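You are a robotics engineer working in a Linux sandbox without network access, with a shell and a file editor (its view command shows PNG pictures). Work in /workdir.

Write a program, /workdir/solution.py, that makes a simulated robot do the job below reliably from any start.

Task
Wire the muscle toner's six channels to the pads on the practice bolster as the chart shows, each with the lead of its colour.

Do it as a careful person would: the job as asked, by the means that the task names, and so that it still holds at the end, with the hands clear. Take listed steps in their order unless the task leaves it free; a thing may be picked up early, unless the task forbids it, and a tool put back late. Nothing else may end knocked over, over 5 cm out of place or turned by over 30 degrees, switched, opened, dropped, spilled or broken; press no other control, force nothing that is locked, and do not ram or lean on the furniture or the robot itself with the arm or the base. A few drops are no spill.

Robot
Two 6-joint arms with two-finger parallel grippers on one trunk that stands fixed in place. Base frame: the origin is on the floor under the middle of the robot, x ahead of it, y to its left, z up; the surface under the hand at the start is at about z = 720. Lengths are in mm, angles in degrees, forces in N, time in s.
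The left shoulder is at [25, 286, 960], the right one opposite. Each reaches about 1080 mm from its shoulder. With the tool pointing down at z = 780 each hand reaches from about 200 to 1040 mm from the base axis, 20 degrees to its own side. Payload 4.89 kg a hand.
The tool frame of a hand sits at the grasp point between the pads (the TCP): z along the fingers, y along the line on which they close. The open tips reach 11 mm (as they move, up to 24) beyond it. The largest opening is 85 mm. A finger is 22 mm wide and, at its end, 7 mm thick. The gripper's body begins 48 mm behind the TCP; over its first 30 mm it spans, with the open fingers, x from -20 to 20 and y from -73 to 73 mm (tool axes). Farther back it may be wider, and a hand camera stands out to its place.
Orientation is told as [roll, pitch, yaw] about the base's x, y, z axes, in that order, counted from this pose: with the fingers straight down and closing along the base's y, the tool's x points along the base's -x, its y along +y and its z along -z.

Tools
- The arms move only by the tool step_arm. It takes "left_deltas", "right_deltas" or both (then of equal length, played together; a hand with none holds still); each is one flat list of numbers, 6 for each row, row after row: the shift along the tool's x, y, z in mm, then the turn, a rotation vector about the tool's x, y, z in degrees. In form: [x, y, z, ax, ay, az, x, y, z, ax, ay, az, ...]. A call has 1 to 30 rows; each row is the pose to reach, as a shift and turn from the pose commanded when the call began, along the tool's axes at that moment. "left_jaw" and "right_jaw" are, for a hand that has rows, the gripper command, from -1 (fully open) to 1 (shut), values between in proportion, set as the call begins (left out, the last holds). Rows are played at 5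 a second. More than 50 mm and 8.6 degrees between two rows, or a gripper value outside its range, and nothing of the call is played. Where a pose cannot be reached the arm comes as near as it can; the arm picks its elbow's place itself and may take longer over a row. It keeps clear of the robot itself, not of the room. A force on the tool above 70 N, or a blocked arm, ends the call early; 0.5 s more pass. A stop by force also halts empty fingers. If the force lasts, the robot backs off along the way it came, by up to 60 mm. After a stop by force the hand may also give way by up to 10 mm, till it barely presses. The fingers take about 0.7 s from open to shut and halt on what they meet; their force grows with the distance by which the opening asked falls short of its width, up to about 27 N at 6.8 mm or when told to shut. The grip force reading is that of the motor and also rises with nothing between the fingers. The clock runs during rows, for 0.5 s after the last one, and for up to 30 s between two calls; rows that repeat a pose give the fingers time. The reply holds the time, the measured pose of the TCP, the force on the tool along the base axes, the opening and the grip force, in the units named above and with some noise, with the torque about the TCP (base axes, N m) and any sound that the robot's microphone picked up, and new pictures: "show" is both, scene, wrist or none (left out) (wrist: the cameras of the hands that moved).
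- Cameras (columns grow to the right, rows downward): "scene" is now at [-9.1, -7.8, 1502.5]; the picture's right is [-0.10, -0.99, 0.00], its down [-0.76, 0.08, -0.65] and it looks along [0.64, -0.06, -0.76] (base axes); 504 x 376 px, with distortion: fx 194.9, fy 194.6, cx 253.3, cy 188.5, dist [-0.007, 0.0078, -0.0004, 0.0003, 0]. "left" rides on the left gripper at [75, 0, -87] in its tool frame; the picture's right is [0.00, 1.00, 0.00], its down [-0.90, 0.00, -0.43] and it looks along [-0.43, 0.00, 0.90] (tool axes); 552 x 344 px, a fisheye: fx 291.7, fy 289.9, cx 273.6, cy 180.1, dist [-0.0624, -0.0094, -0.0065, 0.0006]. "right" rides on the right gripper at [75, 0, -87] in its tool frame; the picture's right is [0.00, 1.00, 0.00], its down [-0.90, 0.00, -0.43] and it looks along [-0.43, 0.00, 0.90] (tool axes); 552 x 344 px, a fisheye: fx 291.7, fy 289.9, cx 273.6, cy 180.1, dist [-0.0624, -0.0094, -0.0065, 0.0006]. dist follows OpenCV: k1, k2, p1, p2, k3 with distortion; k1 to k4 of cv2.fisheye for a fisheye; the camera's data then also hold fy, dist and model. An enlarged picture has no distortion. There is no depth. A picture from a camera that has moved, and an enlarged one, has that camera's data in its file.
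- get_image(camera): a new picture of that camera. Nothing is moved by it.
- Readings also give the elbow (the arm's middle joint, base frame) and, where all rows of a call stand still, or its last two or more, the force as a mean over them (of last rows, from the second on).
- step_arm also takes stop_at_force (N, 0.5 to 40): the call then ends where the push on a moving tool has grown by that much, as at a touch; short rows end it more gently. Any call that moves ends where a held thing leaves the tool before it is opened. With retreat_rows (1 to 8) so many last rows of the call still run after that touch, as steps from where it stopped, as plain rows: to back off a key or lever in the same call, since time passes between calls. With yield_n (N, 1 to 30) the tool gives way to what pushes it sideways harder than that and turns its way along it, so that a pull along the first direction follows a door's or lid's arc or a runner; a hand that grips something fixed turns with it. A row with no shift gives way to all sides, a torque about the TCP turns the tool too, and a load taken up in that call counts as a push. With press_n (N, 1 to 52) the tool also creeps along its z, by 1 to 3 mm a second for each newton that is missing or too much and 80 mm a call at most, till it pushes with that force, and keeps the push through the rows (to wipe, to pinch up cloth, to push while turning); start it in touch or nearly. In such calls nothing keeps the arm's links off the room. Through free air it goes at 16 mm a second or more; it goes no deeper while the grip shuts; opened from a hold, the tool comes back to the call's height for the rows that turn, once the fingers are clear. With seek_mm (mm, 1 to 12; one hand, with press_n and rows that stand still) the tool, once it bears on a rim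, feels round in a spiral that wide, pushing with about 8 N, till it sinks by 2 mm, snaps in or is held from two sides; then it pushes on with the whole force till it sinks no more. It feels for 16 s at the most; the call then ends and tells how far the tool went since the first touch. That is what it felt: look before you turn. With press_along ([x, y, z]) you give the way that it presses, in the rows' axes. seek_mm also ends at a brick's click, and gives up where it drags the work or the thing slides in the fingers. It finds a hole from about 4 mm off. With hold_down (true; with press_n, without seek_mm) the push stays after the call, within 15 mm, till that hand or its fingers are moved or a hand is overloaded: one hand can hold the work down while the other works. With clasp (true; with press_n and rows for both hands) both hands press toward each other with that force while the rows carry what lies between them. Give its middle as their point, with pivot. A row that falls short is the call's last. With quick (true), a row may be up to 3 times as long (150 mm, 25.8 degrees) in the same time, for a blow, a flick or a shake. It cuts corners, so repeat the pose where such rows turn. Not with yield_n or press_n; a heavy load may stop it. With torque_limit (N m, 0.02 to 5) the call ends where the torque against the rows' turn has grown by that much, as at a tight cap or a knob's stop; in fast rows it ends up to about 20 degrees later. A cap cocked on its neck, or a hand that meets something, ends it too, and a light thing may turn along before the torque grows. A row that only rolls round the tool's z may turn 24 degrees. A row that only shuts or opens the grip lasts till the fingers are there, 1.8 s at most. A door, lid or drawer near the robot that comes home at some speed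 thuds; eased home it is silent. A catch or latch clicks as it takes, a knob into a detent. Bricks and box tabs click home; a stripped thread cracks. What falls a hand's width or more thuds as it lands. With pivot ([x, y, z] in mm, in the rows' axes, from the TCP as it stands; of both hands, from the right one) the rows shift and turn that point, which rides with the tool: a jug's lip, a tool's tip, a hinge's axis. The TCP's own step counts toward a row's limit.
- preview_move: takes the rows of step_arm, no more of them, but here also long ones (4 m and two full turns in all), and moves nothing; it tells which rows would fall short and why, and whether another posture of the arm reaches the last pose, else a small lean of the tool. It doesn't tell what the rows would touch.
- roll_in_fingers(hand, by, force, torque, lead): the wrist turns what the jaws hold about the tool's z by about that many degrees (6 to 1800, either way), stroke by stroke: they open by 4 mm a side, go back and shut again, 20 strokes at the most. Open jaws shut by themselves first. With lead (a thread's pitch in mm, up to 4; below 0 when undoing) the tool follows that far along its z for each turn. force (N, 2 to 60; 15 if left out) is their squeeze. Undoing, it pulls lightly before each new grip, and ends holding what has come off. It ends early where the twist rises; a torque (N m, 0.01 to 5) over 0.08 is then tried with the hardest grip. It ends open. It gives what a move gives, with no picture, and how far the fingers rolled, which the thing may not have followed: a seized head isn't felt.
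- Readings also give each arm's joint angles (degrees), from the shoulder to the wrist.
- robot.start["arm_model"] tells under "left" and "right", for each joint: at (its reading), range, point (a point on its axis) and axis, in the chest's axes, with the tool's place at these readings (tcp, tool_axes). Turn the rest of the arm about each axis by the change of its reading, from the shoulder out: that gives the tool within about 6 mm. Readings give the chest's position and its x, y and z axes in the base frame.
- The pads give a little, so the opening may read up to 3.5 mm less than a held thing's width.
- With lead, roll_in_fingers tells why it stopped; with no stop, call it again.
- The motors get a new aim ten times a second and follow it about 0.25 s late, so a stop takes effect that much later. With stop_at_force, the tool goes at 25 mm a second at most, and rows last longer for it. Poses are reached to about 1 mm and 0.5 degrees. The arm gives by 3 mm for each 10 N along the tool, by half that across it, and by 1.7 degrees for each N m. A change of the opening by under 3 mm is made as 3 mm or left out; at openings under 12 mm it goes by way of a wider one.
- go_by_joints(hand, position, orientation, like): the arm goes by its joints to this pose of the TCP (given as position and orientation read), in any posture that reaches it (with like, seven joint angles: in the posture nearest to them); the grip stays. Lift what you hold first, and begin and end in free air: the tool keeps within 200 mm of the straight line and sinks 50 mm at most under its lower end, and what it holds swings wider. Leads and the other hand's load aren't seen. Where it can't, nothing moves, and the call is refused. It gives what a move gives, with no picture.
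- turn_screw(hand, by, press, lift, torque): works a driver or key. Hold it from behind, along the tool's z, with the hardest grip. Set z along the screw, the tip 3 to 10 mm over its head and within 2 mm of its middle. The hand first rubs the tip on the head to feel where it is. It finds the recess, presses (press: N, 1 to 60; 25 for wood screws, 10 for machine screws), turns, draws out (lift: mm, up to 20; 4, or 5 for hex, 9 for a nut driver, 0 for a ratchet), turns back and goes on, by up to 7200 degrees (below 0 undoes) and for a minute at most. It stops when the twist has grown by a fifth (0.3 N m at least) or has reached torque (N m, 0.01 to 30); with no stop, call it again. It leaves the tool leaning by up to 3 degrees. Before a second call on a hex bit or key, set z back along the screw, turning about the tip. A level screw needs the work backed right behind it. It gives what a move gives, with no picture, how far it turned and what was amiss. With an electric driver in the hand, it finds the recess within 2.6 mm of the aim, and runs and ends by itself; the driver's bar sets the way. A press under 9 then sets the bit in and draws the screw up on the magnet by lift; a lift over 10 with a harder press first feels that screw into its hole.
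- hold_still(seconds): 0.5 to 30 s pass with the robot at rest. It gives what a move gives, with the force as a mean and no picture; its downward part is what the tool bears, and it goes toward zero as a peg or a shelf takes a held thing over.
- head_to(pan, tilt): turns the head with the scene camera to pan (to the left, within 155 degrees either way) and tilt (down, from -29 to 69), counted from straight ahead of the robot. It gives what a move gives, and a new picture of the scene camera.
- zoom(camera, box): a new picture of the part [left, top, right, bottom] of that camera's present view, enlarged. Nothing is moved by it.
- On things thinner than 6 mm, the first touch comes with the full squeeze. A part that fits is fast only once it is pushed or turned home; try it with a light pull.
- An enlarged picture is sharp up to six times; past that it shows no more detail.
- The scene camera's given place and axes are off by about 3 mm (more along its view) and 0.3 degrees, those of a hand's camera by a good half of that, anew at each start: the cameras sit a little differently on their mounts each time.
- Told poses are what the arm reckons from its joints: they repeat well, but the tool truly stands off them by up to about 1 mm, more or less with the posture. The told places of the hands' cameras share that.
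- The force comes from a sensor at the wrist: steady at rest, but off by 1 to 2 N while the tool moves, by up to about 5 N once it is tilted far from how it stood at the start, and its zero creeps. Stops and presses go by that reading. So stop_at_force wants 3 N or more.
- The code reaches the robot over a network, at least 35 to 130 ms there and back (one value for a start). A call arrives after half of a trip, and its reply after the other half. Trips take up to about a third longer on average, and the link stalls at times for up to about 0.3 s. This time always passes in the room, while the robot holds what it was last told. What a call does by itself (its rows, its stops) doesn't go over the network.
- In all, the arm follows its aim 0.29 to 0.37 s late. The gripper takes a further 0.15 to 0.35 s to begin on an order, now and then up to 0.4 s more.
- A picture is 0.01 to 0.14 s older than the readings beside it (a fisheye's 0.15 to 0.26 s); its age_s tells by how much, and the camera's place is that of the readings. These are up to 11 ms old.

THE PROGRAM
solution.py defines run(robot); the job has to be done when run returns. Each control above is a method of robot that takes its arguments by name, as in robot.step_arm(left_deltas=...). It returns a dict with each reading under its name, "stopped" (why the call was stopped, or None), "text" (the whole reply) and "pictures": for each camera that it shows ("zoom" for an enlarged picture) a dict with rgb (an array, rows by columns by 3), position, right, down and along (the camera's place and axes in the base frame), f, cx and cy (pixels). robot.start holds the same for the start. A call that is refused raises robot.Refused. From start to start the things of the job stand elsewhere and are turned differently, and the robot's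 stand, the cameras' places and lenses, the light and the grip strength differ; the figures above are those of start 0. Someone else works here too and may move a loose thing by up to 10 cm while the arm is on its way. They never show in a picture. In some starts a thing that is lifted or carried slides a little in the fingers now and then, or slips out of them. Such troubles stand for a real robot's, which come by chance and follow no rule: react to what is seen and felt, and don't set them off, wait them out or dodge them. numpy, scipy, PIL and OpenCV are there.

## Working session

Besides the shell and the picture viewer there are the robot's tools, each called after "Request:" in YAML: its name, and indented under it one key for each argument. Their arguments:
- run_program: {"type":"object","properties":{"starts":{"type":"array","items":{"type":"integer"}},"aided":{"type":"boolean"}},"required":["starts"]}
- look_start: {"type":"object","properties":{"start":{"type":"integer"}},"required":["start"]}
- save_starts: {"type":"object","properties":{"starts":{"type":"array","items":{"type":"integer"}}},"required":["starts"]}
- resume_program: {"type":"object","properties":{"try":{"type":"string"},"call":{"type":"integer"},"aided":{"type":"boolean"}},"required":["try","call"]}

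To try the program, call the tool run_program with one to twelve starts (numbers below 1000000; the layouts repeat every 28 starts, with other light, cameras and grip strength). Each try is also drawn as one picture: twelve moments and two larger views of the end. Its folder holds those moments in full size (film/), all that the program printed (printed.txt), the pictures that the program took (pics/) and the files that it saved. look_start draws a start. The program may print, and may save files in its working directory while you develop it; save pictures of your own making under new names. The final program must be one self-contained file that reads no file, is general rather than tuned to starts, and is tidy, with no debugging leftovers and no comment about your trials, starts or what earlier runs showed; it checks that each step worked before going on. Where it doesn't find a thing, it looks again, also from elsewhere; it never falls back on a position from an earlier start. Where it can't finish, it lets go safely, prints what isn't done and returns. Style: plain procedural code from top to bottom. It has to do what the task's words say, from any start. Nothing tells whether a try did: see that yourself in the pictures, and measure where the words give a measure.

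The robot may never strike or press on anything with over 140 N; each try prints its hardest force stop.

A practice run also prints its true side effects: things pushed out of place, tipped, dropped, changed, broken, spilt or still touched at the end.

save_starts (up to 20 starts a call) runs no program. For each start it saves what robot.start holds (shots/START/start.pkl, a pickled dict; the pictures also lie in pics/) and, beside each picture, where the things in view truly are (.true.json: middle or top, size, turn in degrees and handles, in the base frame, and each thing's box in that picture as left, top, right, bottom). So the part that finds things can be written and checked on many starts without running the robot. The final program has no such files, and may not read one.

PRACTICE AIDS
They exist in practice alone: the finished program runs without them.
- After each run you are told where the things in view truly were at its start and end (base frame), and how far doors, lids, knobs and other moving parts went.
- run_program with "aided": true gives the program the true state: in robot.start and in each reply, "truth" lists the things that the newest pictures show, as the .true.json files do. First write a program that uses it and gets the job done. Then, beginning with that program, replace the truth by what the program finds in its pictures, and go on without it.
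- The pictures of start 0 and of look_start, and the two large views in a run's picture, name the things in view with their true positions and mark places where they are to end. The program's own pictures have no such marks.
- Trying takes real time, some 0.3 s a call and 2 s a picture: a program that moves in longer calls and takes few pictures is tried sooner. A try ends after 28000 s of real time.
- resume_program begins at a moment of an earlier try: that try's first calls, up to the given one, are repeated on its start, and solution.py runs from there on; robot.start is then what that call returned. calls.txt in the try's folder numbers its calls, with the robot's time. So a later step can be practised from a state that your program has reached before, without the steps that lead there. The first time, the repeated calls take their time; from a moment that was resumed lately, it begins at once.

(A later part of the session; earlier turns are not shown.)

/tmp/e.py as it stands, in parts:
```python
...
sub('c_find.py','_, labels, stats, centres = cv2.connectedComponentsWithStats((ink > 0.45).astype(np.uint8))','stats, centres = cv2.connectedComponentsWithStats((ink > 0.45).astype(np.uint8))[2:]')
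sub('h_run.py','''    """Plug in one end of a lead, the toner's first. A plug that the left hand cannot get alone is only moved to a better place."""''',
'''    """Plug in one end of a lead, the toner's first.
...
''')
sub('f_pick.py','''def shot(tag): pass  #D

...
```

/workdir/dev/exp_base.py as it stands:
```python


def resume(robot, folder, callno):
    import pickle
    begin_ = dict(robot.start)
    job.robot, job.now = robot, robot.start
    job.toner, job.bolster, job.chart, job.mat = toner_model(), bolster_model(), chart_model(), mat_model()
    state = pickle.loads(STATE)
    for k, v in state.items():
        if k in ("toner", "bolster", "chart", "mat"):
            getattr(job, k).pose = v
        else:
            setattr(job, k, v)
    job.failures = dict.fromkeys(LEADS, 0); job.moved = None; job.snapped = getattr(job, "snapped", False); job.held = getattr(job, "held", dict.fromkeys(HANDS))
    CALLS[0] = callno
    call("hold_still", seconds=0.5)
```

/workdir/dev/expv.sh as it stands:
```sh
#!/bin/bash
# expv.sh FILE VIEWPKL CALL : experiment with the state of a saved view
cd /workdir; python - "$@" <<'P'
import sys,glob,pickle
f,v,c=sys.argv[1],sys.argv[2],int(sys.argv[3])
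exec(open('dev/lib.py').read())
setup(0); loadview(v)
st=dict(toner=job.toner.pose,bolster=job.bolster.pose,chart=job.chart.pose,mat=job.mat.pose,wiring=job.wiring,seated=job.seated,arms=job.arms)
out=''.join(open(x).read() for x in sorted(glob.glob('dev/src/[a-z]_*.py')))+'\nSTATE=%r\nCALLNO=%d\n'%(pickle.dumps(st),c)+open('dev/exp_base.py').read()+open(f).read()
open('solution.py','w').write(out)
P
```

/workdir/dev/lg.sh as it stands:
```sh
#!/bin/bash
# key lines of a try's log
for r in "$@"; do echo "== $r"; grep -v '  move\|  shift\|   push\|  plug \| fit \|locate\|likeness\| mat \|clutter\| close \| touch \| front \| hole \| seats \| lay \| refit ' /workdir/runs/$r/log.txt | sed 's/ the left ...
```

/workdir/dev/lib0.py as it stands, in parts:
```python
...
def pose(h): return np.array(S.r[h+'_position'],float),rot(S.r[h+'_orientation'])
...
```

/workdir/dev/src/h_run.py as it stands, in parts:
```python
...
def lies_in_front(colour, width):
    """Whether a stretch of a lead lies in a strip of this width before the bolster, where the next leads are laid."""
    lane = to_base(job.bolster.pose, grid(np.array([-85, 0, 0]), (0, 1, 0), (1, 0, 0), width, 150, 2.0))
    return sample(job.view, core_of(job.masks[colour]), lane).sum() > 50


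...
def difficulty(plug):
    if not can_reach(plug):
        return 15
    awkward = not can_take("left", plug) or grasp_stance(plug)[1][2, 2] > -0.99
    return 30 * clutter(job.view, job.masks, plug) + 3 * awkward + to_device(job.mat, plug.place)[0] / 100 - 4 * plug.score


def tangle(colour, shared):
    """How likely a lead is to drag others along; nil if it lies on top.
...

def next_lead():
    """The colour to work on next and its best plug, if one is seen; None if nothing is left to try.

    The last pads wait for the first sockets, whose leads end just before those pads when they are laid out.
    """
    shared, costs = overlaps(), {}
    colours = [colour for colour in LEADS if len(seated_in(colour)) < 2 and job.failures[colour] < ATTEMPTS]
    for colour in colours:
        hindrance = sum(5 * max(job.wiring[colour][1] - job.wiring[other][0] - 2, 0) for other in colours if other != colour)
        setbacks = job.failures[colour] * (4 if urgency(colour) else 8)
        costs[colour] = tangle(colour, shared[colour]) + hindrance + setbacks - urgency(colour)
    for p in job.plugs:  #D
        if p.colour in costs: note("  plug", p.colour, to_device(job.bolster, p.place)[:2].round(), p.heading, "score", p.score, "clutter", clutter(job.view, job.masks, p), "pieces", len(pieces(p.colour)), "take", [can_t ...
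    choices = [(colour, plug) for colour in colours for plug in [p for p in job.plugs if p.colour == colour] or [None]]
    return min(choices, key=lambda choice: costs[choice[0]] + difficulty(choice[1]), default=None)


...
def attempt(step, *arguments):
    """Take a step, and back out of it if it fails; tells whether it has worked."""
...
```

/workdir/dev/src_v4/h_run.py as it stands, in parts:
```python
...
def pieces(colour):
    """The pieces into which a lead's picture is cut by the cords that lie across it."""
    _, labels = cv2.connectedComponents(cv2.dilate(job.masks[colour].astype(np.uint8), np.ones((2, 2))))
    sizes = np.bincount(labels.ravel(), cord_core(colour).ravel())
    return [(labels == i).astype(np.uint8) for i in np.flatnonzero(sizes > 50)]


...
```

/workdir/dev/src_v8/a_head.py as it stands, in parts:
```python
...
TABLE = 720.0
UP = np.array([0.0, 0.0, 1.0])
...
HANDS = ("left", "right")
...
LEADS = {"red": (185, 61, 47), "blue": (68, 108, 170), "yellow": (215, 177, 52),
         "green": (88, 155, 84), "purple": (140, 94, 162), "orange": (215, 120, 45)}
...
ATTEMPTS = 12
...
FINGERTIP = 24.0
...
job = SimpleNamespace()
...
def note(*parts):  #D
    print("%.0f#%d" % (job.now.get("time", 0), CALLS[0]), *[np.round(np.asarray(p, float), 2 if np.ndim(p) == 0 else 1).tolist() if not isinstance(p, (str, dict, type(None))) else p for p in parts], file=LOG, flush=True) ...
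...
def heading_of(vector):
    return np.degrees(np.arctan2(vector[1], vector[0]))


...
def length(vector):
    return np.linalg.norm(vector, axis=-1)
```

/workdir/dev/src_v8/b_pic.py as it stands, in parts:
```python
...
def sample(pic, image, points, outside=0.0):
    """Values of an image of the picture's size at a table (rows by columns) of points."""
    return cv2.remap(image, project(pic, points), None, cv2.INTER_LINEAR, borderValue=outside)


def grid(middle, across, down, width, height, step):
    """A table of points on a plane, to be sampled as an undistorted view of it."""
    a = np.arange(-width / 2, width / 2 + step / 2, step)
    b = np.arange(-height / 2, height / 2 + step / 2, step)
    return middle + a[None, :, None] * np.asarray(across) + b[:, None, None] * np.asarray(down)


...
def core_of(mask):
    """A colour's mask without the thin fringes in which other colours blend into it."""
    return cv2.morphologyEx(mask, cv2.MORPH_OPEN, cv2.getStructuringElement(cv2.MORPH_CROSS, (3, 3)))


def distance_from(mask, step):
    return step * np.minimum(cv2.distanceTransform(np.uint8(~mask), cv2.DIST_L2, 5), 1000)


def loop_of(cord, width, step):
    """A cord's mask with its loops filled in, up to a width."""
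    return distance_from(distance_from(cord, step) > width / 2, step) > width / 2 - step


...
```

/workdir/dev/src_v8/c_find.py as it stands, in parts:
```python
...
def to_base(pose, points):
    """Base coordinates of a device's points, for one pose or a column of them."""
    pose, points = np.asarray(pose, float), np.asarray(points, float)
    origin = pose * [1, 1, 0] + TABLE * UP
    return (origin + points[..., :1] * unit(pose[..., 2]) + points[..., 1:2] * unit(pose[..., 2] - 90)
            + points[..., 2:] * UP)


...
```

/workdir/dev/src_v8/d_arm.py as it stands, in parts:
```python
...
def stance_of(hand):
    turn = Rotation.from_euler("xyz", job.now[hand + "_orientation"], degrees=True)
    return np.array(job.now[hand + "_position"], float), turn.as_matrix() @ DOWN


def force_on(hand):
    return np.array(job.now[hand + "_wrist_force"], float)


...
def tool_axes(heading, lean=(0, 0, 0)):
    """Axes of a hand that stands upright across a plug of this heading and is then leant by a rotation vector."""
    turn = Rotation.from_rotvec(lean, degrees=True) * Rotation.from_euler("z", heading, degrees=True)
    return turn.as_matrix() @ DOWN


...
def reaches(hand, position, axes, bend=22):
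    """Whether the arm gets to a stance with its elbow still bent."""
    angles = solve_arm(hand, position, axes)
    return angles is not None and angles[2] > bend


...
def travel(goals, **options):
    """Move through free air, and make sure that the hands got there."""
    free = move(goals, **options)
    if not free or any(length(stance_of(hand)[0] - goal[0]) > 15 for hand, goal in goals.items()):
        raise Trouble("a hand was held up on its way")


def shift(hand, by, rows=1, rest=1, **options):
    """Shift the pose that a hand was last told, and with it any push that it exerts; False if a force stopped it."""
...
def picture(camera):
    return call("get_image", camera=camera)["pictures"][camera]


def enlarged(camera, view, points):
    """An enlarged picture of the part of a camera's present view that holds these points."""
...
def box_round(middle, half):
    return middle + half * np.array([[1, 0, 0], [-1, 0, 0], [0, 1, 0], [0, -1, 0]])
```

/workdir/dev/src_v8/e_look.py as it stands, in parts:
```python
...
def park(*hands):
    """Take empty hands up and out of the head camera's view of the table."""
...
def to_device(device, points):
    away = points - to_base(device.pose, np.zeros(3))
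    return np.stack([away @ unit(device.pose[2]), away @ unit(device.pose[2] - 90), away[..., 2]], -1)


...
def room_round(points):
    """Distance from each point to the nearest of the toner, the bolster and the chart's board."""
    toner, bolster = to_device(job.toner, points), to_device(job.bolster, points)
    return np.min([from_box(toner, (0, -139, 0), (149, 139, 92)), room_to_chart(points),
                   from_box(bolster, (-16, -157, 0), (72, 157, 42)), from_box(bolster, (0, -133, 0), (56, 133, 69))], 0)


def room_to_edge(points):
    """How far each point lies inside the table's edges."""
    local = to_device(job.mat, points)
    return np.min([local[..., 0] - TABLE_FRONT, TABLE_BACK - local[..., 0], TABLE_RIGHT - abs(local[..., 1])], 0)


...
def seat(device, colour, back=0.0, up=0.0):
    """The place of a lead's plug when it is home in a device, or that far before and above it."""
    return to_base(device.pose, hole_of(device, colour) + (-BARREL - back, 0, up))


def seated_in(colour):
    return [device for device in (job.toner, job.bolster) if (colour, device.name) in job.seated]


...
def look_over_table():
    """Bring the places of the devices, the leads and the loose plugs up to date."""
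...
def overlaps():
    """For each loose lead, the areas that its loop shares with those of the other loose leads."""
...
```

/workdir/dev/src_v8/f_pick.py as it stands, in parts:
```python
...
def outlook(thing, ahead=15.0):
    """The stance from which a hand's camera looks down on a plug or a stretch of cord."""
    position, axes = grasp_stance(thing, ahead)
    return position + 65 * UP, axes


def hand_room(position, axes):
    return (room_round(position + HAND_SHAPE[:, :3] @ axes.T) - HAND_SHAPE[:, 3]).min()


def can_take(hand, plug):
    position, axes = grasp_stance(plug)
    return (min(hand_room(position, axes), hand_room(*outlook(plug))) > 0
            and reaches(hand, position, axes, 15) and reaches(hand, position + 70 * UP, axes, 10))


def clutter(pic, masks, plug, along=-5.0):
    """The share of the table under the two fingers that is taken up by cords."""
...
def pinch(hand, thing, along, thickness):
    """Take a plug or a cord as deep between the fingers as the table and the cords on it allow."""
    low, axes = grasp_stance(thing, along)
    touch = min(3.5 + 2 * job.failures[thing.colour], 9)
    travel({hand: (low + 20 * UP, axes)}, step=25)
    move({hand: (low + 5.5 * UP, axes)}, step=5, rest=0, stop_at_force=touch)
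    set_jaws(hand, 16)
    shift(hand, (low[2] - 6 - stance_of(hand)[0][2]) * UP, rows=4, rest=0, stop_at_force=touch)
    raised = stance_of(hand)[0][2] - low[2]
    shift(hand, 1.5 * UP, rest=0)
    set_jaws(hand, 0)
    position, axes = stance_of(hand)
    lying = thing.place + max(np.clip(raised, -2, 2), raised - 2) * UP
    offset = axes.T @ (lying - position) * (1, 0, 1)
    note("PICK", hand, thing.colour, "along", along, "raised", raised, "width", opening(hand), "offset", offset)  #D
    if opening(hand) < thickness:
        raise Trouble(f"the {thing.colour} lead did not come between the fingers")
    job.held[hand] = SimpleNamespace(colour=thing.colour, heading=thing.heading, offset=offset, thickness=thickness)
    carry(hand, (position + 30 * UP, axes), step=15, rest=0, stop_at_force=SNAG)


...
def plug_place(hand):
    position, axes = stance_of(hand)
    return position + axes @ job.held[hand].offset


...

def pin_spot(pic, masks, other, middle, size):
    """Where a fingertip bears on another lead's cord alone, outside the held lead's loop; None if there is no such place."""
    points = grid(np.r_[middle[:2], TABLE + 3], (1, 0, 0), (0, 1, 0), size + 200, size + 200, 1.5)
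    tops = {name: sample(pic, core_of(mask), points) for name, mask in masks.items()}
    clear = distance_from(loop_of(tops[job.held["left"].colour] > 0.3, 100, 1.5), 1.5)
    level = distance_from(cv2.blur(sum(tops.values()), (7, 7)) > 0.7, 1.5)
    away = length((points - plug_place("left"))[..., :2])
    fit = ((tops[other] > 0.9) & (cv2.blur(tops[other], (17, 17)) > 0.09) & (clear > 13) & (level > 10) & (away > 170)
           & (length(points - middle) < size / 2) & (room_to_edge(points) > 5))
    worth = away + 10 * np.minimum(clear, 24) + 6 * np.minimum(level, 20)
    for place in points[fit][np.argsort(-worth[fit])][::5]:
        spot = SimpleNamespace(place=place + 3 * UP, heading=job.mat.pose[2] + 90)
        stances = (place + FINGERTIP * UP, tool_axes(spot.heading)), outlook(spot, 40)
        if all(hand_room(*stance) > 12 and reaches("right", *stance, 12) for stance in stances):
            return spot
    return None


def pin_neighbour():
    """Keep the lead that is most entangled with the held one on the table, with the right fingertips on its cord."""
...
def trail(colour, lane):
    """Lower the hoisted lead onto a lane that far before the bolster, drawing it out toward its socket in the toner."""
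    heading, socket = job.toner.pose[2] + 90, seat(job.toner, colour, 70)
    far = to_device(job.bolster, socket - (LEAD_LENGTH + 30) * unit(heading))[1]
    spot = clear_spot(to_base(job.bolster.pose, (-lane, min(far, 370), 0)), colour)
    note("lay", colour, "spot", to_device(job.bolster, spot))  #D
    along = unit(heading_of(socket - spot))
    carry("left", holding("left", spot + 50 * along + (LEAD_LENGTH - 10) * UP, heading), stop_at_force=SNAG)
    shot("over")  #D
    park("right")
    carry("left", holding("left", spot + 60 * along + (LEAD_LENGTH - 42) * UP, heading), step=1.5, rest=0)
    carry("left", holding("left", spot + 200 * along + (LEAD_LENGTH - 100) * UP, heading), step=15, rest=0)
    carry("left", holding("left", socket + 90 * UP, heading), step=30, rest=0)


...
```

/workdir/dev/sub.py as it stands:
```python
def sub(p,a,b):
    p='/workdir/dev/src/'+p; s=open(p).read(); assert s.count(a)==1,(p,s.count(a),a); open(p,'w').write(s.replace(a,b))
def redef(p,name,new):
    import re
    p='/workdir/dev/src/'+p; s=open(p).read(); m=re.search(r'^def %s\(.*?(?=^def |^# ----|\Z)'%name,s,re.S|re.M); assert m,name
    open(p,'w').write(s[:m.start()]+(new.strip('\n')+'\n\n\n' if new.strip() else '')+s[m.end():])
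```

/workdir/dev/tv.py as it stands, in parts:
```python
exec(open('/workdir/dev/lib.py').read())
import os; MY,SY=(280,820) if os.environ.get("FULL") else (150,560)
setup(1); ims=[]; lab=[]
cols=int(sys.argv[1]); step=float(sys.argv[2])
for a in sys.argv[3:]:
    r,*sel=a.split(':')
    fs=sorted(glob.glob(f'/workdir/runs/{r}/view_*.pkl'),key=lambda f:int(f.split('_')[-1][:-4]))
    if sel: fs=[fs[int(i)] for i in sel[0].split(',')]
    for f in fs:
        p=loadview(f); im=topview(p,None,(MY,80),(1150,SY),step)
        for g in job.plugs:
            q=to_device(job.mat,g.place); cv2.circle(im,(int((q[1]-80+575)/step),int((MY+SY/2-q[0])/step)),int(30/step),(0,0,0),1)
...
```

View /workdir/v/a.png

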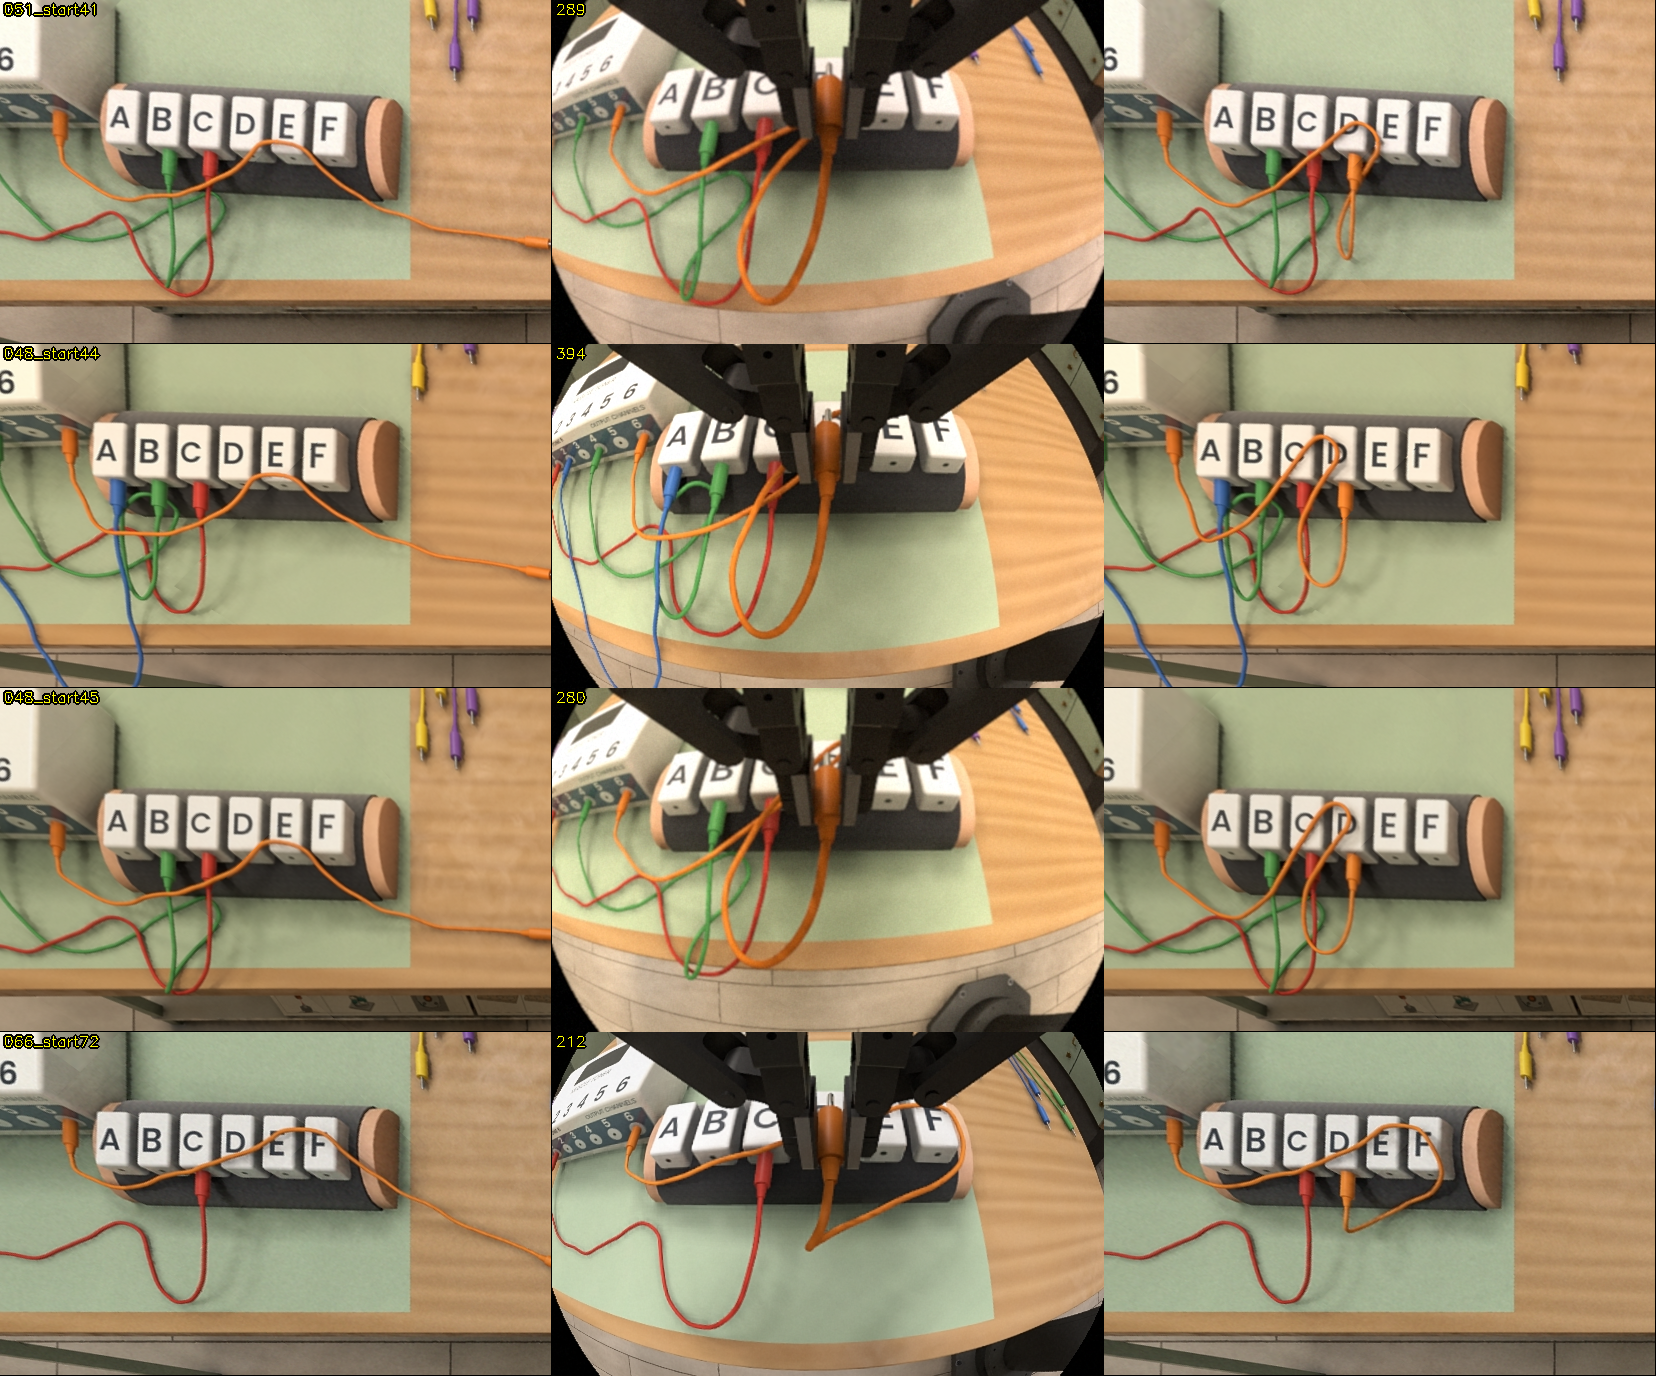

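```bash
cd /workdir && python - <<'E'
import sys; sys.path.insert(0,'dev')
from sub import *
sub('f_pick.py','''    heading, socket = job.toner.pose[2] + 90, seat(job.toner, colour, 70)
''','''    heading = job.toner.pose[2] + 90
    socket = max((seat(job.toner, colour, back) for back in range(70, 140, 10)), key=lambda place: min(room_round(place), 83))
''')
redef('f_pick.py','pin_spot','''
def pin_spot(pic, masks, other, middle, size):
    """Where a fingertip bears on another lead's cord alone, outside the held lead's loop; None if there is no such place."""
    points = grid(np.r_[middle[:2], TABLE + 3], (1, 0, 0), (0, 1, 0), size + 200, size + 200, 1.5)
    tops = {name: sample(pic, core_of(mask), points) for name, mask in masks.items()}
    off = distance_from((tops[other] > 0.9) & (cv2.blur(tops[other], (17, 17)) > 0.09), 1.5)
    clear = distance_from(loop_of(tops[job.held["left"].colour] > 0.3, 100, 1.5), 1.5)
    level = distance_from(cv2.blur(sum(tops.values()), (7, 7)) > 0.7, 1.5)
    away = length((points - plug_place("left"))[..., :2])
    fit = ((off < 6.5) & (clear > 13) & (level > 10) & (away > 170)
           & (length(points - middle) < size / 2) & (room_to_edge(points) > 5))
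    worth = away + 10 * np.minimum(clear, 24) + 6 * np.minimum(level, 20) - 25 * off
    for place in points[fit][np.argsort(-worth[fit])][::9]:
        spot = SimpleNamespace(place=place + 3 * UP, heading=job.mat.pose[2] + 90)
        stances = (place + FINGERTIP * UP, tool_axes(spot.heading)), outlook(spot, 40)
        if all(hand_room(*stance) > 12 and reaches("right", *stance, 12) for stance in stances):
            return spot
    return None
''')
redef('h_run.py','urgency','')
redef('h_run.py','next_lead','''
def hindrance(colour, waiting):
    """How much a lead, once wired, is in the way of those that are still waiting.

    The leads of the first sockets end just before the last pads, and those of the last sockets run across the first pads.
    """
    socket, pad = job.wiring[colour]
    return sum(5 * max(pad - job.wiring[other][0] - 2, 0) + 2 * max(socket - job.wiring[other][1] - 3, 0)
               for other in waiting if other != colour)


def cost_of(colour, waiting, shared):
    """A loose lead right before the bolster comes first, then a half-wired one, then one along the front or just moved."""
    if seated_in(colour):
        return 4 * job.failures[colour] - 65
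    if lies_in_front(colour, 300):
        return 5 * job.failures[colour] - 85
    sooner = colour == job.moved or lies_in_front(colour, 760)
    return tangle(colour, shared) + hindrance(colour, waiting) + (8 - 4 * sooner) * job.failures[colour] - 20 * sooner


def next_lead():
    """The colour to work on next and its best plug, if one is seen; None if nothing is left to try."""
    waiting = [colour for colour in LEADS if len(seated_in(colour)) < 2 and job.failures[colour] < ATTEMPTS]
    shared = overlaps()
    costs = {colour: cost_of(colour, waiting, shared[colour]) for colour in waiting}
    for p in job.plugs:  #D
        if p.colour in costs: note("  plug", p.colour, to_device(job.bolster, p.place)[:2].round(), p.heading, "score", p.score, "clutter", clutter(job.view, job.masks, p), "pieces", len(pieces(p.colour)), "take", [can_take(h, p) for h in HANDS], "cost", costs[p.colour], difficulty(p))  #D
    choices = [(colour, plug) for colour in waiting for plug in [p for p in job.plugs if p.colour == colour] or [None]]
    return min(choices, key=lambda choice: costs[choice[0]] + difficulty(choice[1]), default=None)
''')
E
cat > dev/e25.py <<'E'
def run(robot):
    resume(robot, "", CALLNO)
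    look_over_table()
    job.failures.update({c: ATTEMPTS for c in LEADS if c not in ONLY})
    for _ in range(ROUNDS):
        (colour, plug), seated = next_lead(), len(job.seated)
        job.moved = colour if attempt(work_on, colour, plug) else None
        park(*HANDS)
        look_over_table()
        job.failures[colour] += len(job.seated) <= seated
E
(cat dev/e25.py; echo 'ONLY=["orange"]; ROUNDS=2') > /tmp/e.py; dev/expv.sh /tmp/e.py runs/066_start72/view_142.pkl 142
```

```text
(no output)
```

Request:
resume_program:
  try: "066_start72"
  call: 142

```text
start 72: the program ran to its end; ended at 507 s after 107 calls; force stops 0; side effects: none; picture: runs/067_start72/film.png
truly, at the start (base frame, mm): red toner lead middle [700.0, 17.0, 722.0]; red toner plug middle [503.0, 58.0, 726.0], turned 81.0 degrees; red toner plug middle [559.0, 28.0, 726.0], turned 81.0 degrees; blue toner lead middle [648.0, -248.0, 723.0]; blue toner plug middle [519.0, -92.0, 726.0], turned 44.0 degrees; blue toner plug middle [549.0, -150.0, 726.0], turned 45.0 degrees; yellow toner lead middle [799.0, -153.0, 723.0]; yellow toner plug middle [664.0, -2.0, 726.0], turned 44.0 degrees; yellow toner plug middle [691.0, -62.0, 726.0], turned 41.0 degrees; green toner lead middle [622.0, -260.0, 723.0]; green toner plug middle [466.0, -139.0, 726.0], turned 57.0 degrees; green toner plug middle [495.0, -186.0, 726.0], turned 54.0 degrees; purple toner lead middle [811.0, -207.0, 723.0]; purple toner plug middle [652.0, -76.0, 726.0], turned 53.0 degrees; purple toner plug middle [697.0, -136.0, 726.0], turned 38.0 degrees; orange toner lead middle [732.0, -240.0, 722.0]
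truly, at the end (base frame, mm): red toner lead middle [797.0, 432.0, 732.0]; red toner plug middle [700.0, 259.0, 776.0], turned -136.0 degrees; blue toner lead middle [648.0, -248.0, 723.0]; blue toner plug middle [519.0, -92.0, 726.0], turned 44.0 degrees; blue toner plug middle [549.0, -150.0, 726.0], turned 45.0 degrees; yellow toner lead middle [799.0, -153.0, 723.0]; yellow toner plug middle [661.0, -6.0, 726.0], turned 48.0 degrees; yellow toner plug middle [691.0, -62.0, 726.0], turned 41.0 degrees; green toner lead middle [622.0, -260.0, 723.0]; green toner plug middle [466.0, -139.0, 726.0], turned 57.0 degrees; green toner plug middle [495.0, -186.0, 726.0], turned 54.0 degrees; purple toner lead middle [811.0, -207.0, 723.0]; purple toner plug middle [652.0, -76.0, 726.0], turned 53.0 degrees; purple toner plug middle [697.0, -136.0, 726.0], turned 38.0 degrees; orange toner lead middle [664.0, 319.0, 747.0]; orange toner plug middle [868.0, 333.0, 756.0], turned -134.0 degrees
```

```bash
cd /workdir && (cat dev/e25.py; echo 'ONLY=LEADS; ROUNDS=1') > /tmp/e.py; dev/expv.sh /tmp/e.py runs/066_start71/view_121.pkl 121
```

```text
(no output)
```

Request:
resume_program:
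  try: "066_start71"
  call: 121

```text
start 71: the program ran to its end; ended at 405 s after 65 calls; force stops 1, the hardest at 70 N; side effects: none; picture: runs/068_start71/film.png
truly, at the start (base frame, mm): red toner lead middle [806.0, -370.0, 725.0]; red toner plug middle [640.0, -260.0, 726.0], turned 62.0 degrees; red toner plug middle [680.0, -303.0, 726.0], turned 60.0 degrees; blue toner lead middle [614.0, -339.0, 723.0]; blue toner plug middle [501.0, -170.0, 726.0], turned 38.0 degrees; blue toner plug middle [524.0, -234.0, 727.0], turned 33.0 degrees; yellow toner lead middle [797.0, -272.0, 722.0]; yellow toner plug middle [653.0, -131.0, 726.0], turned 49.0 degrees; yellow toner plug middle [684.0, -187.0, 726.0], turned 49.0 degrees; green toner lead middle [649.0, -333.0, 724.0]; green toner plug middle [465.0, -253.0, 726.0], turned 73.0 degrees; green toner plug middle [513.0, -296.0, 727.0], turned 70.0 degrees; purple toner lead middle [752.0, -303.0, 724.0]; purple toner plug middle [611.0, -154.0, 726.0], turned 45.0 degrees; purple toner plug middle [644.0, -216.0, 726.0], turned 44.0 degrees; orange toner lead middle [664.0, -314.0, 726.0]
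truly, at the end (base frame, mm): red toner lead middle [766.0, 277.0, 727.0]; red toner plug middle [1016.0, 368.0, 756.0], turned -133.0 degrees; red toner plug middle [536.0, 70.0, 726.0], turned 144.0 degrees; blue toner lead middle [614.0, -339.0, 723.0]; blue toner plug middle [501.0, -170.0, 726.0], turned 38.0 degrees; blue toner plug middle [524.0, -234.0, 727.0], turned 33.0 degrees; yellow toner lead middle [797.0, -272.0, 722.0]; yellow toner plug middle [653.0, -131.0, 726.0], turned 49.0 degrees; yellow toner plug middle [684.0, -187.0, 726.0], turned 49.0 degrees; green toner lead middle [649.0, -334.0, 724.0]; green toner plug middle [465.0, -253.0, 726.0], turned 73.0 degrees; green toner plug middle [513.0, -296.0, 727.0], turned 71.0 degrees; purple toner lead middle [737.0, -329.0, 723.0]; purple toner plug middle [612.0, -154.0, 726.0], turned 45.0 degrees; purple toner plug middle [647.0, -269.0, 727.0], turned 15.0 degrees; orange toner lead middle [694.0, 164.0, 742.0]
```

```bash
cd /workdir && (cat dev/e25.py; echo 'ONLY=LEADS; ROUNDS=4') > /tmp/e.py; dev/expv.sh /tmp/e.py runs/066_start71/view_186.pkl 186
```

```text
(no output)
```

Request:
resume_program:
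  try: "066_start71"
  call: 186

```text
start 71: the program ran to its end; ended at 749 s after 155 calls; force stops 0; side effects: none; picture: runs/069_start71/film.png
truly, at the start (base frame, mm): red toner lead middle [806.0, -370.0, 725.0]; red toner plug middle [640.0, -260.0, 726.0], turned 62.0 degrees; red toner plug middle [680.0, -303.0, 726.0], turned 60.0 degrees; blue toner lead middle [614.0, -339.0, 723.0]; blue toner plug middle [501.0, -170.0, 726.0], turned 38.0 degrees; blue toner plug middle [524.0, -234.0, 727.0], turned 33.0 degrees; yellow toner lead middle [797.0, -272.0, 722.0]; yellow toner plug middle [653.0, -131.0, 726.0], turned 49.0 degrees; yellow toner plug middle [684.0, -187.0, 726.0], turned 49.0 degrees; green toner lead middle [649.0, -333.0, 724.0]; green toner plug middle [465.0, -253.0, 726.0], turned 73.0 degrees; green toner plug middle [513.0, -296.0, 727.0], turned 70.0 degrees; purple toner lead middle [752.0, -303.0, 724.0]; purple toner plug middle [611.0, -154.0, 726.0], turned 45.0 degrees; purple toner plug middle [644.0, -216.0, 726.0], turned 44.0 degrees; orange toner lead middle [664.0, -314.0, 726.0]
truly, at the end (base frame, mm): red toner lead middle [779.0, 239.0, 733.0]; red toner plug middle [577.0, 32.0, 726.0], turned 174.0 degrees; blue toner lead middle [614.0, -339.0, 723.0]; blue toner plug middle [501.0, -170.0, 726.0], turned 38.0 degrees; blue toner plug middle [523.0, -234.0, 727.0], turned 34.0 degrees; yellow toner lead middle [797.0, -272.0, 722.0]; yellow toner plug middle [653.0, -131.0, 726.0], turned 48.0 degrees; yellow toner plug middle [684.0, -187.0, 726.0], turned 48.0 degrees; green toner lead middle [649.0, -334.0, 724.0]; green toner plug middle [465.0, -253.0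, 726.0], turned 73.0 degrees; green toner plug middle [513.0, -296.0, 727.0], turned 71.0 degrees; purple toner lead middle [651.0, 220.0, 738.0]; purple toner plug middle [605.0, 20.0, 776.0], turned 43.0 degrees; orange toner lead middle [690.0, 165.0, 746.0]; orange toner plug middle [868.0, 213.0, 756.0], turned -134.0 degrees; orange toner plug middle [673.0, 82.0, 776.0], turned -136.0 degrees
Setback: the red lead did not come between the fingers.
```

```bash
cd /workdir; dev/lg.sh 067_start72 068_start71 069_start71 | grep -v 'GRIP\|START' | cut -c1-150; python dev/tv.py 3 1.8 067_start72 068_start71 069_start71
```

```text
== 067_start72
158 PICK left orange along -5.0 raised -0.7 width 12.3
159 PIN red None
171 TAIL orange [-77.0, 347.0, 83.0, 200.0, 9.0] 3.65
191 HOME toner 107.5 1.0 w 12.0 2,-2,0/7.3 7,0,1/7.3 15,1,2/8.0 20,2,3/9.0 16,1,1/12.1
213 PICK left orange along -5.0 raised -0.1 width 12.0
236 HOME bolster 23.0 1.0 w 12.0 2,0,2/7.8 11,0,3/7.8 13,-0,2/8.1 20,-0,3/9.1 24,0,2/10.0 19,0,-2/13.9
== 068_start71
137 PICK left red along -5.0 raised 0.3 width 12.0
138 PIN purple purple:2872 [429.0, 205.8, 6.0]
142 PIN at [-17.0, 11.5, 0.0]
160 TAIL red [-102.0, 124.0, 74.0, 86.0, 8.0] 0.0
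175 HOME toner -107.5 1.0 w 12.0 5,1,2/11.6
== 069_start71
208 PICK left purple along -5.0 raised 0.5 width 12.0
209 PIN red None
221 TAIL purple [-80.0, 272.0, 94.0, 131.0, 9.0] 0.0
241 HOME toner 64.5 1.0 w 12.0 1,-1,-1/7.0 8,2,1/6.9 13,1,2/7.3 18,2,-1/9.9 27,5,2/10.4
264 PICK left purple along -5.0 raised 0.3 width 12.0
286 HOME bolster 115.0 1.0 w 12.0 2,1,1/7.8 10,1,4/7.9 12,-0,4/9.5 14,1,2/11.1
307 PICK left red along -11.0 raised 27.7 width 26.5
331 PICK left red along -8.0 raised 39.92 width 0.0
331 TROUBLE work_on the red lead did not come between the fingers
```

View /workdir/v/a.png

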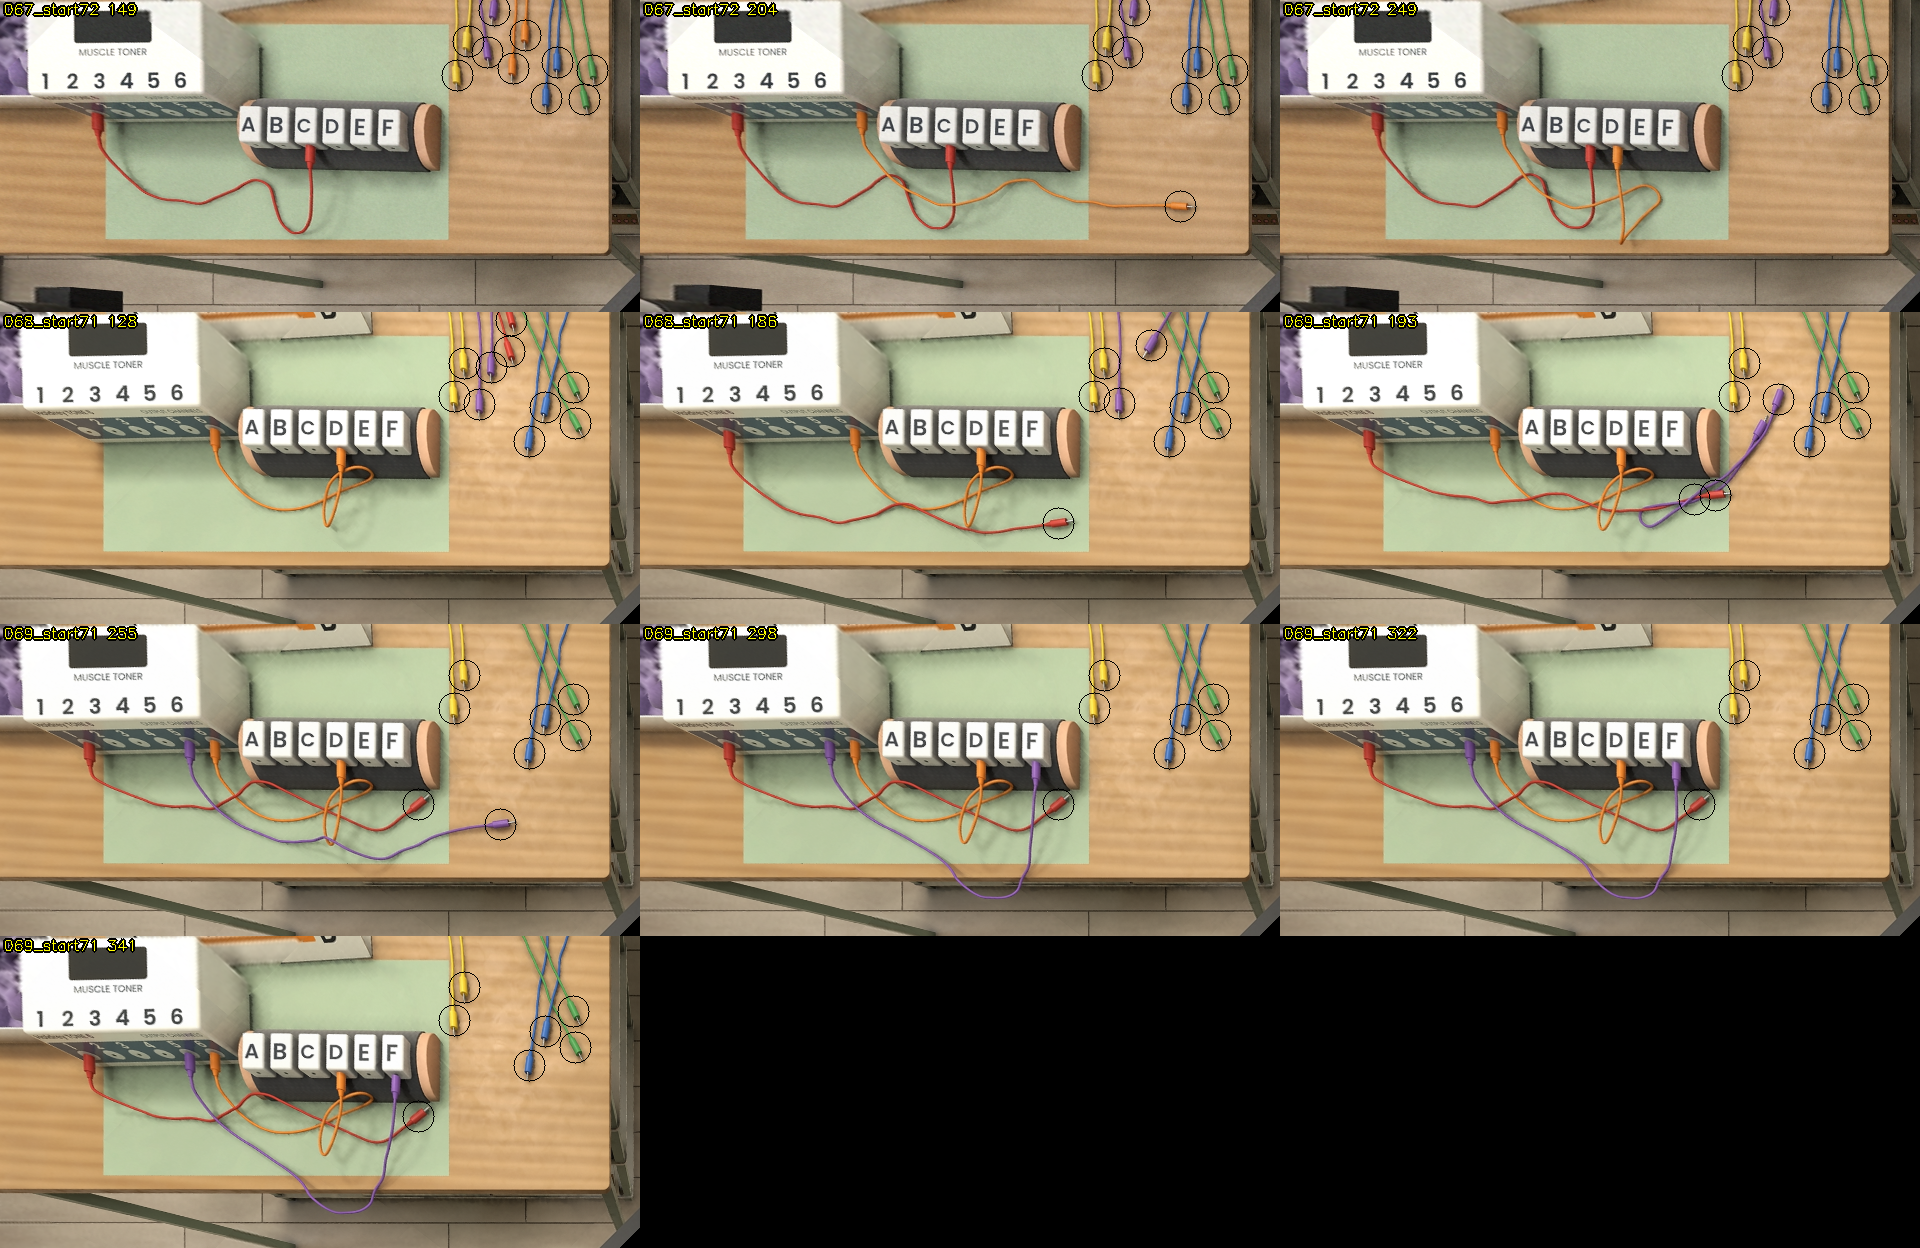

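```bash
cd /workdir && grep -h ' PICK ' -H runs/04[0-9]_*/log.txt runs/05*/log.txt runs/06*/log.txt | awk '{if ($8>7 || $10>13.4) print}' | sed 's/ offset.*//' | cut -c1-130; sed -n '/#300 /,/#335 /p' runs/069_start71/log.txt | grep -v ' plug \| fit ' | cut -c1-190
```

```text
runs/040_start19/log.txt:1623#860 PICK left red along 0.0 raised 21.6 width 28.1
runs/048_start47/log.txt:808#367 PICK left red along -5.0 raised 8.1 width 0.0
runs/066_start71/log.txt:1625#698 PICK left blue along -5.0 raised 12.8 width 12.4
runs/069_start71/log.txt:702#307 PICK left red along -11.0 raised 27.7 width 26.5
runs/069_start71/log.txt:742#331 PICK left red along -8.0 raised 39.92 width 0.0
684#300   move left [572.0, 20.0, 808.0] off [0.3, 0.2, 0.7] [15.0, -0.0, -92.0] F [-0.5, 0.2, 0.2] w 20.7 j7 -64.3 
684#301 close red [575.6, 31.9, -96.0, 6.7]
684#301 clutter [9.5, 10.4, 14.0, 17.7, 19.7]
686#302   move left [577.0, 43.0, 764.0] off [-0.6, -1.6, 5.6] [1.0, -0.0, -96.0] F [-2.7, 0.3, 13.2] w 25.5 j7 -71.8 
687#303   move left [577.0, 43.0, 750.0] off [-1.4, -1.4, 21.4] [0.0, 0.0, -96.0] F [-2.7, 1.5, 4.5] w 26.5 j7 -71.7 stopped in row 3 (left hand): the force on the tool changed by as much as
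694#304   shift left [0.0, 0.0, 0.0] at [575.8, 41.9, 771.4] F [-2.7, 0.1, 5.8] w 26.5 
695#305   shift left [-0.0, -0.0, -33.4] at [575.4, 41.2, 771.7] F [-2.2, 0.8, 3.3] w 26.5 stopped in row 2 (left hand): the force on the tool changed by as much as was asked; the commanded 
696#306   shift left [0.0, 0.0, 1.5] at [575.7, 41.9, 773.0] F [-2.4, 0.8, 2.2] w 26.5 
702#307   shift left [0.0, 0.0, 0.0] at [575.8, 41.9, 773.2] F [-2.5, 1.7, 2.8] w 26.5 
702#307 PICK left red along -11.0 raised 27.7 width 26.5 offset [-9.9, 0.0, 21.5]
704#308   move left [576.0, 42.0, 803.0] off [0.5, 0.1, -1.7] [-0.0, -0.0, -96.0] F [0.4, -0.2, -0.7] w 26.5 j7 -71.8 
708#309   shift left [0.0, 0.0, 75.0] at [575.8, 41.5, 876.7] F [0.9, 0.0, -0.9] w 26.5 
710#310   move left [531.0, 74.0, 877.0] off [0.8, 0.0, 0.4] [-0.0, -0.0, -96.0] F [1.5, 0.3, -0.3] w 26.5 j7 -72.9 
712#311   move left [531.0, 74.0, 764.0] off [0.0, 0.5, -0.7] [0.0, 0.0, -96.0] F [0.7, 0.2, 0.3] w 26.5 j7 -72.9 
714#312   shift left [-0.0, -0.0, -20.0] at [531.8, 74.4, 744.3] F [1.3, 0.2, 0.3] w 26.5 stopped in row 4 (left hand): the force on the tool changed by as much as was asked; the commanded p
716#313   shift left [0.0, 0.0, 0.0] at [531.8, 74.4, 744.6] F [1.3, 0.1, 0.3] w 23.7 
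718#314   shift left [-0.3, 0.0, 85.0] at [531.3, 74.7, 829.4] F [0.2, 0.0, -0.6] w 23.7 
719#315   shift left [-0.3, 0.0, 100.0] at [531.1, 73.9, 929.9] F [0.7, -0.3, -1.1] w 23.7 
721#316   move left [430.0, 440.0, 980.0] off [0.9, -0.2, 1.0] [0.0, 0.0, -45.0] F [0.4, -0.2, -0.6] w 23.7 j7 -69.3 
721#322 seats [10.0, 10.0, 10.0, 10.0, 10.0]
732#323   move left [570.0, 20.0, 858.0] off [-0.9, 0.1, -1.8] [15.0, 0.0, -96.0] F [-0.4, 0.1, -0.2] w 20.5 j7 -68.3 
733#324   move left [570.0, 20.0, 808.0] off [0.4, -0.0, 0.0] [15.0, 0.0, -96.0] F [-0.3, 0.5, 0.3] w 20.5 j7 -68.3 
733#325 close red [575.8, 32.1, -96.0, 6.7]
733#325 clutter [7.5, 8.2, 12.5, 16.9, 19.4]
735#326   move left [570.0, 41.0, 763.0] off [-0.1, -3.5, 12.2] [17.0, -0.0, -96.0] F [-5.4, -6.0, 24.4] w 21.6 j7 -70.3 
736#327   move left [570.0, 41.0, 749.0] off [-0.7, -4.4, 30.9] [18.0, -0.0, -97.0] F [-4.6, -0.8, 10.0] w 20.5 j7 -70.4 stopped in row 3 (left hand): the force on the tool changed by as muc
738#328   shift left [0.0, 0.0, 0.0] at [571.0, 35.9, 780.6] F [-2.3, -2.5, 12.5] w 16.1 
739#329   shift left [-0.0, -0.0, -43.4] at [569.7, 34.7, 783.1] F [-5.0, -3.2, 8.8] w 15.6 stopped in row 2 (left hand): the force on the tool changed by as much as was asked; the commanded
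740#330   shift left [0.0, 0.0, 1.5] at [570.0, 35.1, 785.2] F [-5.1, -5.0, 9.7] w 16.1 
742#331   shift left [0.0, 0.0, 0.0] at [571.0, 36.1, 783.1] F [-0.9, -4.8, 5.5] w 0.0 
742#331 PICK left red along -8.0 raised 39.92 width 0.0 offset [-3.2, -0.0, 19.9]
742#331 TROUBLE work_on the red lead did not come between the fingers
745#333   shift left [0.0, 0.0, 0.0] at [569.6, 35.6, 784.2] F [-3.6, 0.0, 2.3] w 25.5 
746#334   shift left [-25.0, 3.8, 81.2] at [547.0, 40.2, 862.0] F [-0.3, -0.1, -1.0] w 23.9 
749#335   move left [430.0, 440.0, 980.0] off [-1.7, 0.3, 0.2] [-0.0, -0.0, -45.0] F [0.6, -0.3, -0.6] w 23.9 j7 -69.6 
```

```bash
cd /workdir && python - <<'E'
import sys; sys.path.insert(0,'dev')
from sub import *
sub('f_pick.py','''    travel({hand: (low + 20 * UP, axes)}, step=25)
''','''    travel({hand: (low + 20 * UP, axes)}, step=25, stop_at_force=10)
''')
sub('h_run.py','''        return 4 * job.failures[colour] - 65
''','''        return hindrance(colour, filter(seated_in, waiting)) + 4 * job.failures[colour] - 65
''')
E
cat > dev/e26.py <<'E'
def snap():
    v = picture("scene")
    enlarged("scene", v, np.vstack([box_round(to_base(job.bolster.pose, (-60, 60, z)), 200) for z in (0, 250)]))
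def run(robot):
    resume(robot, "", CALLNO)
    p, ax = stance_of("left")
    job.held = {"left": SimpleNamespace(colour="purple", heading=heading_of(-ax[:, 0]), offset=np.array([-5., 0, 19]), thickness=10), "right": None}
    snap()
    for i in range(22):
        shift("left", 10 * UP, rows=2, rest=2, stop_at_force=12)
        if i % 4 == 3: snap()
        if length(force_on("left")) > 16: break
    snap()
E
dev/expv.sh dev/e26.py runs/066_start71/view_232.pkl 244
```

```text
(no output)
```

Request:
resume_program:
  try: "066_start71"
  call: 244

```text
start 71: the program ran to its end; ended at 609 s after 37 calls; force stops 0; side effects: bolster was pushed out of place; toner purple lead a is still touched; picture: runs/070_start71/film.png
truly, at the start (base frame, mm): red toner lead middle [806.0, -370.0, 725.0]; red toner plug middle [640.0, -260.0, 726.0], turned 62.0 degrees; red toner plug middle [680.0, -303.0, 726.0], turned 60.0 degrees; blue toner lead middle [614.0, -339.0, 723.0]; blue toner plug middle [501.0, -170.0, 726.0], turned 38.0 degrees; blue toner plug middle [524.0, -234.0, 727.0], turned 33.0 degrees; yellow toner lead middle [797.0, -272.0, 722.0]; yellow toner plug middle [653.0, -131.0, 726.0], turned 49.0 degrees; yellow toner plug middle [684.0, -187.0, 726.0], turned 49.0 degrees; green toner lead middle [649.0, -333.0, 724.0]; green toner plug middle [465.0, -253.0, 726.0], turned 73.0 degrees; green toner plug middle [513.0, -296.0, 727.0], turned 70.0 degrees; purple toner lead middle [752.0, -303.0, 724.0]; purple toner plug middle [611.0, -154.0, 726.0], turned 45.0 degrees; purple toner plug middle [644.0, -216.0, 726.0], turned 44.0 degrees; orange toner lead middle [664.0, -314.0, 726.0]
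truly, at the end (base frame, mm): red toner lead middle [811.0, 212.0, 859.0]; red toner plug middle [1017.0, 367.0, 756.0], turned -132.0 degrees; red toner plug middle [721.0, 97.0, 809.0], turned -137.0 degrees; blue toner lead middle [614.0, -339.0, 723.0]; blue toner plug middle [501.0, -170.0, 726.0], turned 38.0 degrees; blue toner plug middle [524.0, -234.0, 727.0], turned 33.0 degrees; yellow toner lead middle [797.0, -272.0, 722.0]; yellow toner plug middle [653.0, -131.0, 726.0], turned 48.0 degrees; yellow toner plug middle [684.0, -187.0, 726.0], turned 48.0 degrees; green toner lead middle [649.0, -334.0, 724.0]; green toner plug middle [465.0, -253.0, 726.0], turned 73.0 degrees; green toner plug middle [513.0, -296.0, 727.0], turned 71.0 degrees; purple toner lead middle [641.0, 50.0, 1036.0]; purple toner plug middle [566.0, -74.0, 1284.0], turned 19.0 degrees; purple toner plug middle [647.0, 90.0, 780.0], turned 163.0 degrees; orange toner lead middle [699.0, 150.0, 768.0]
```

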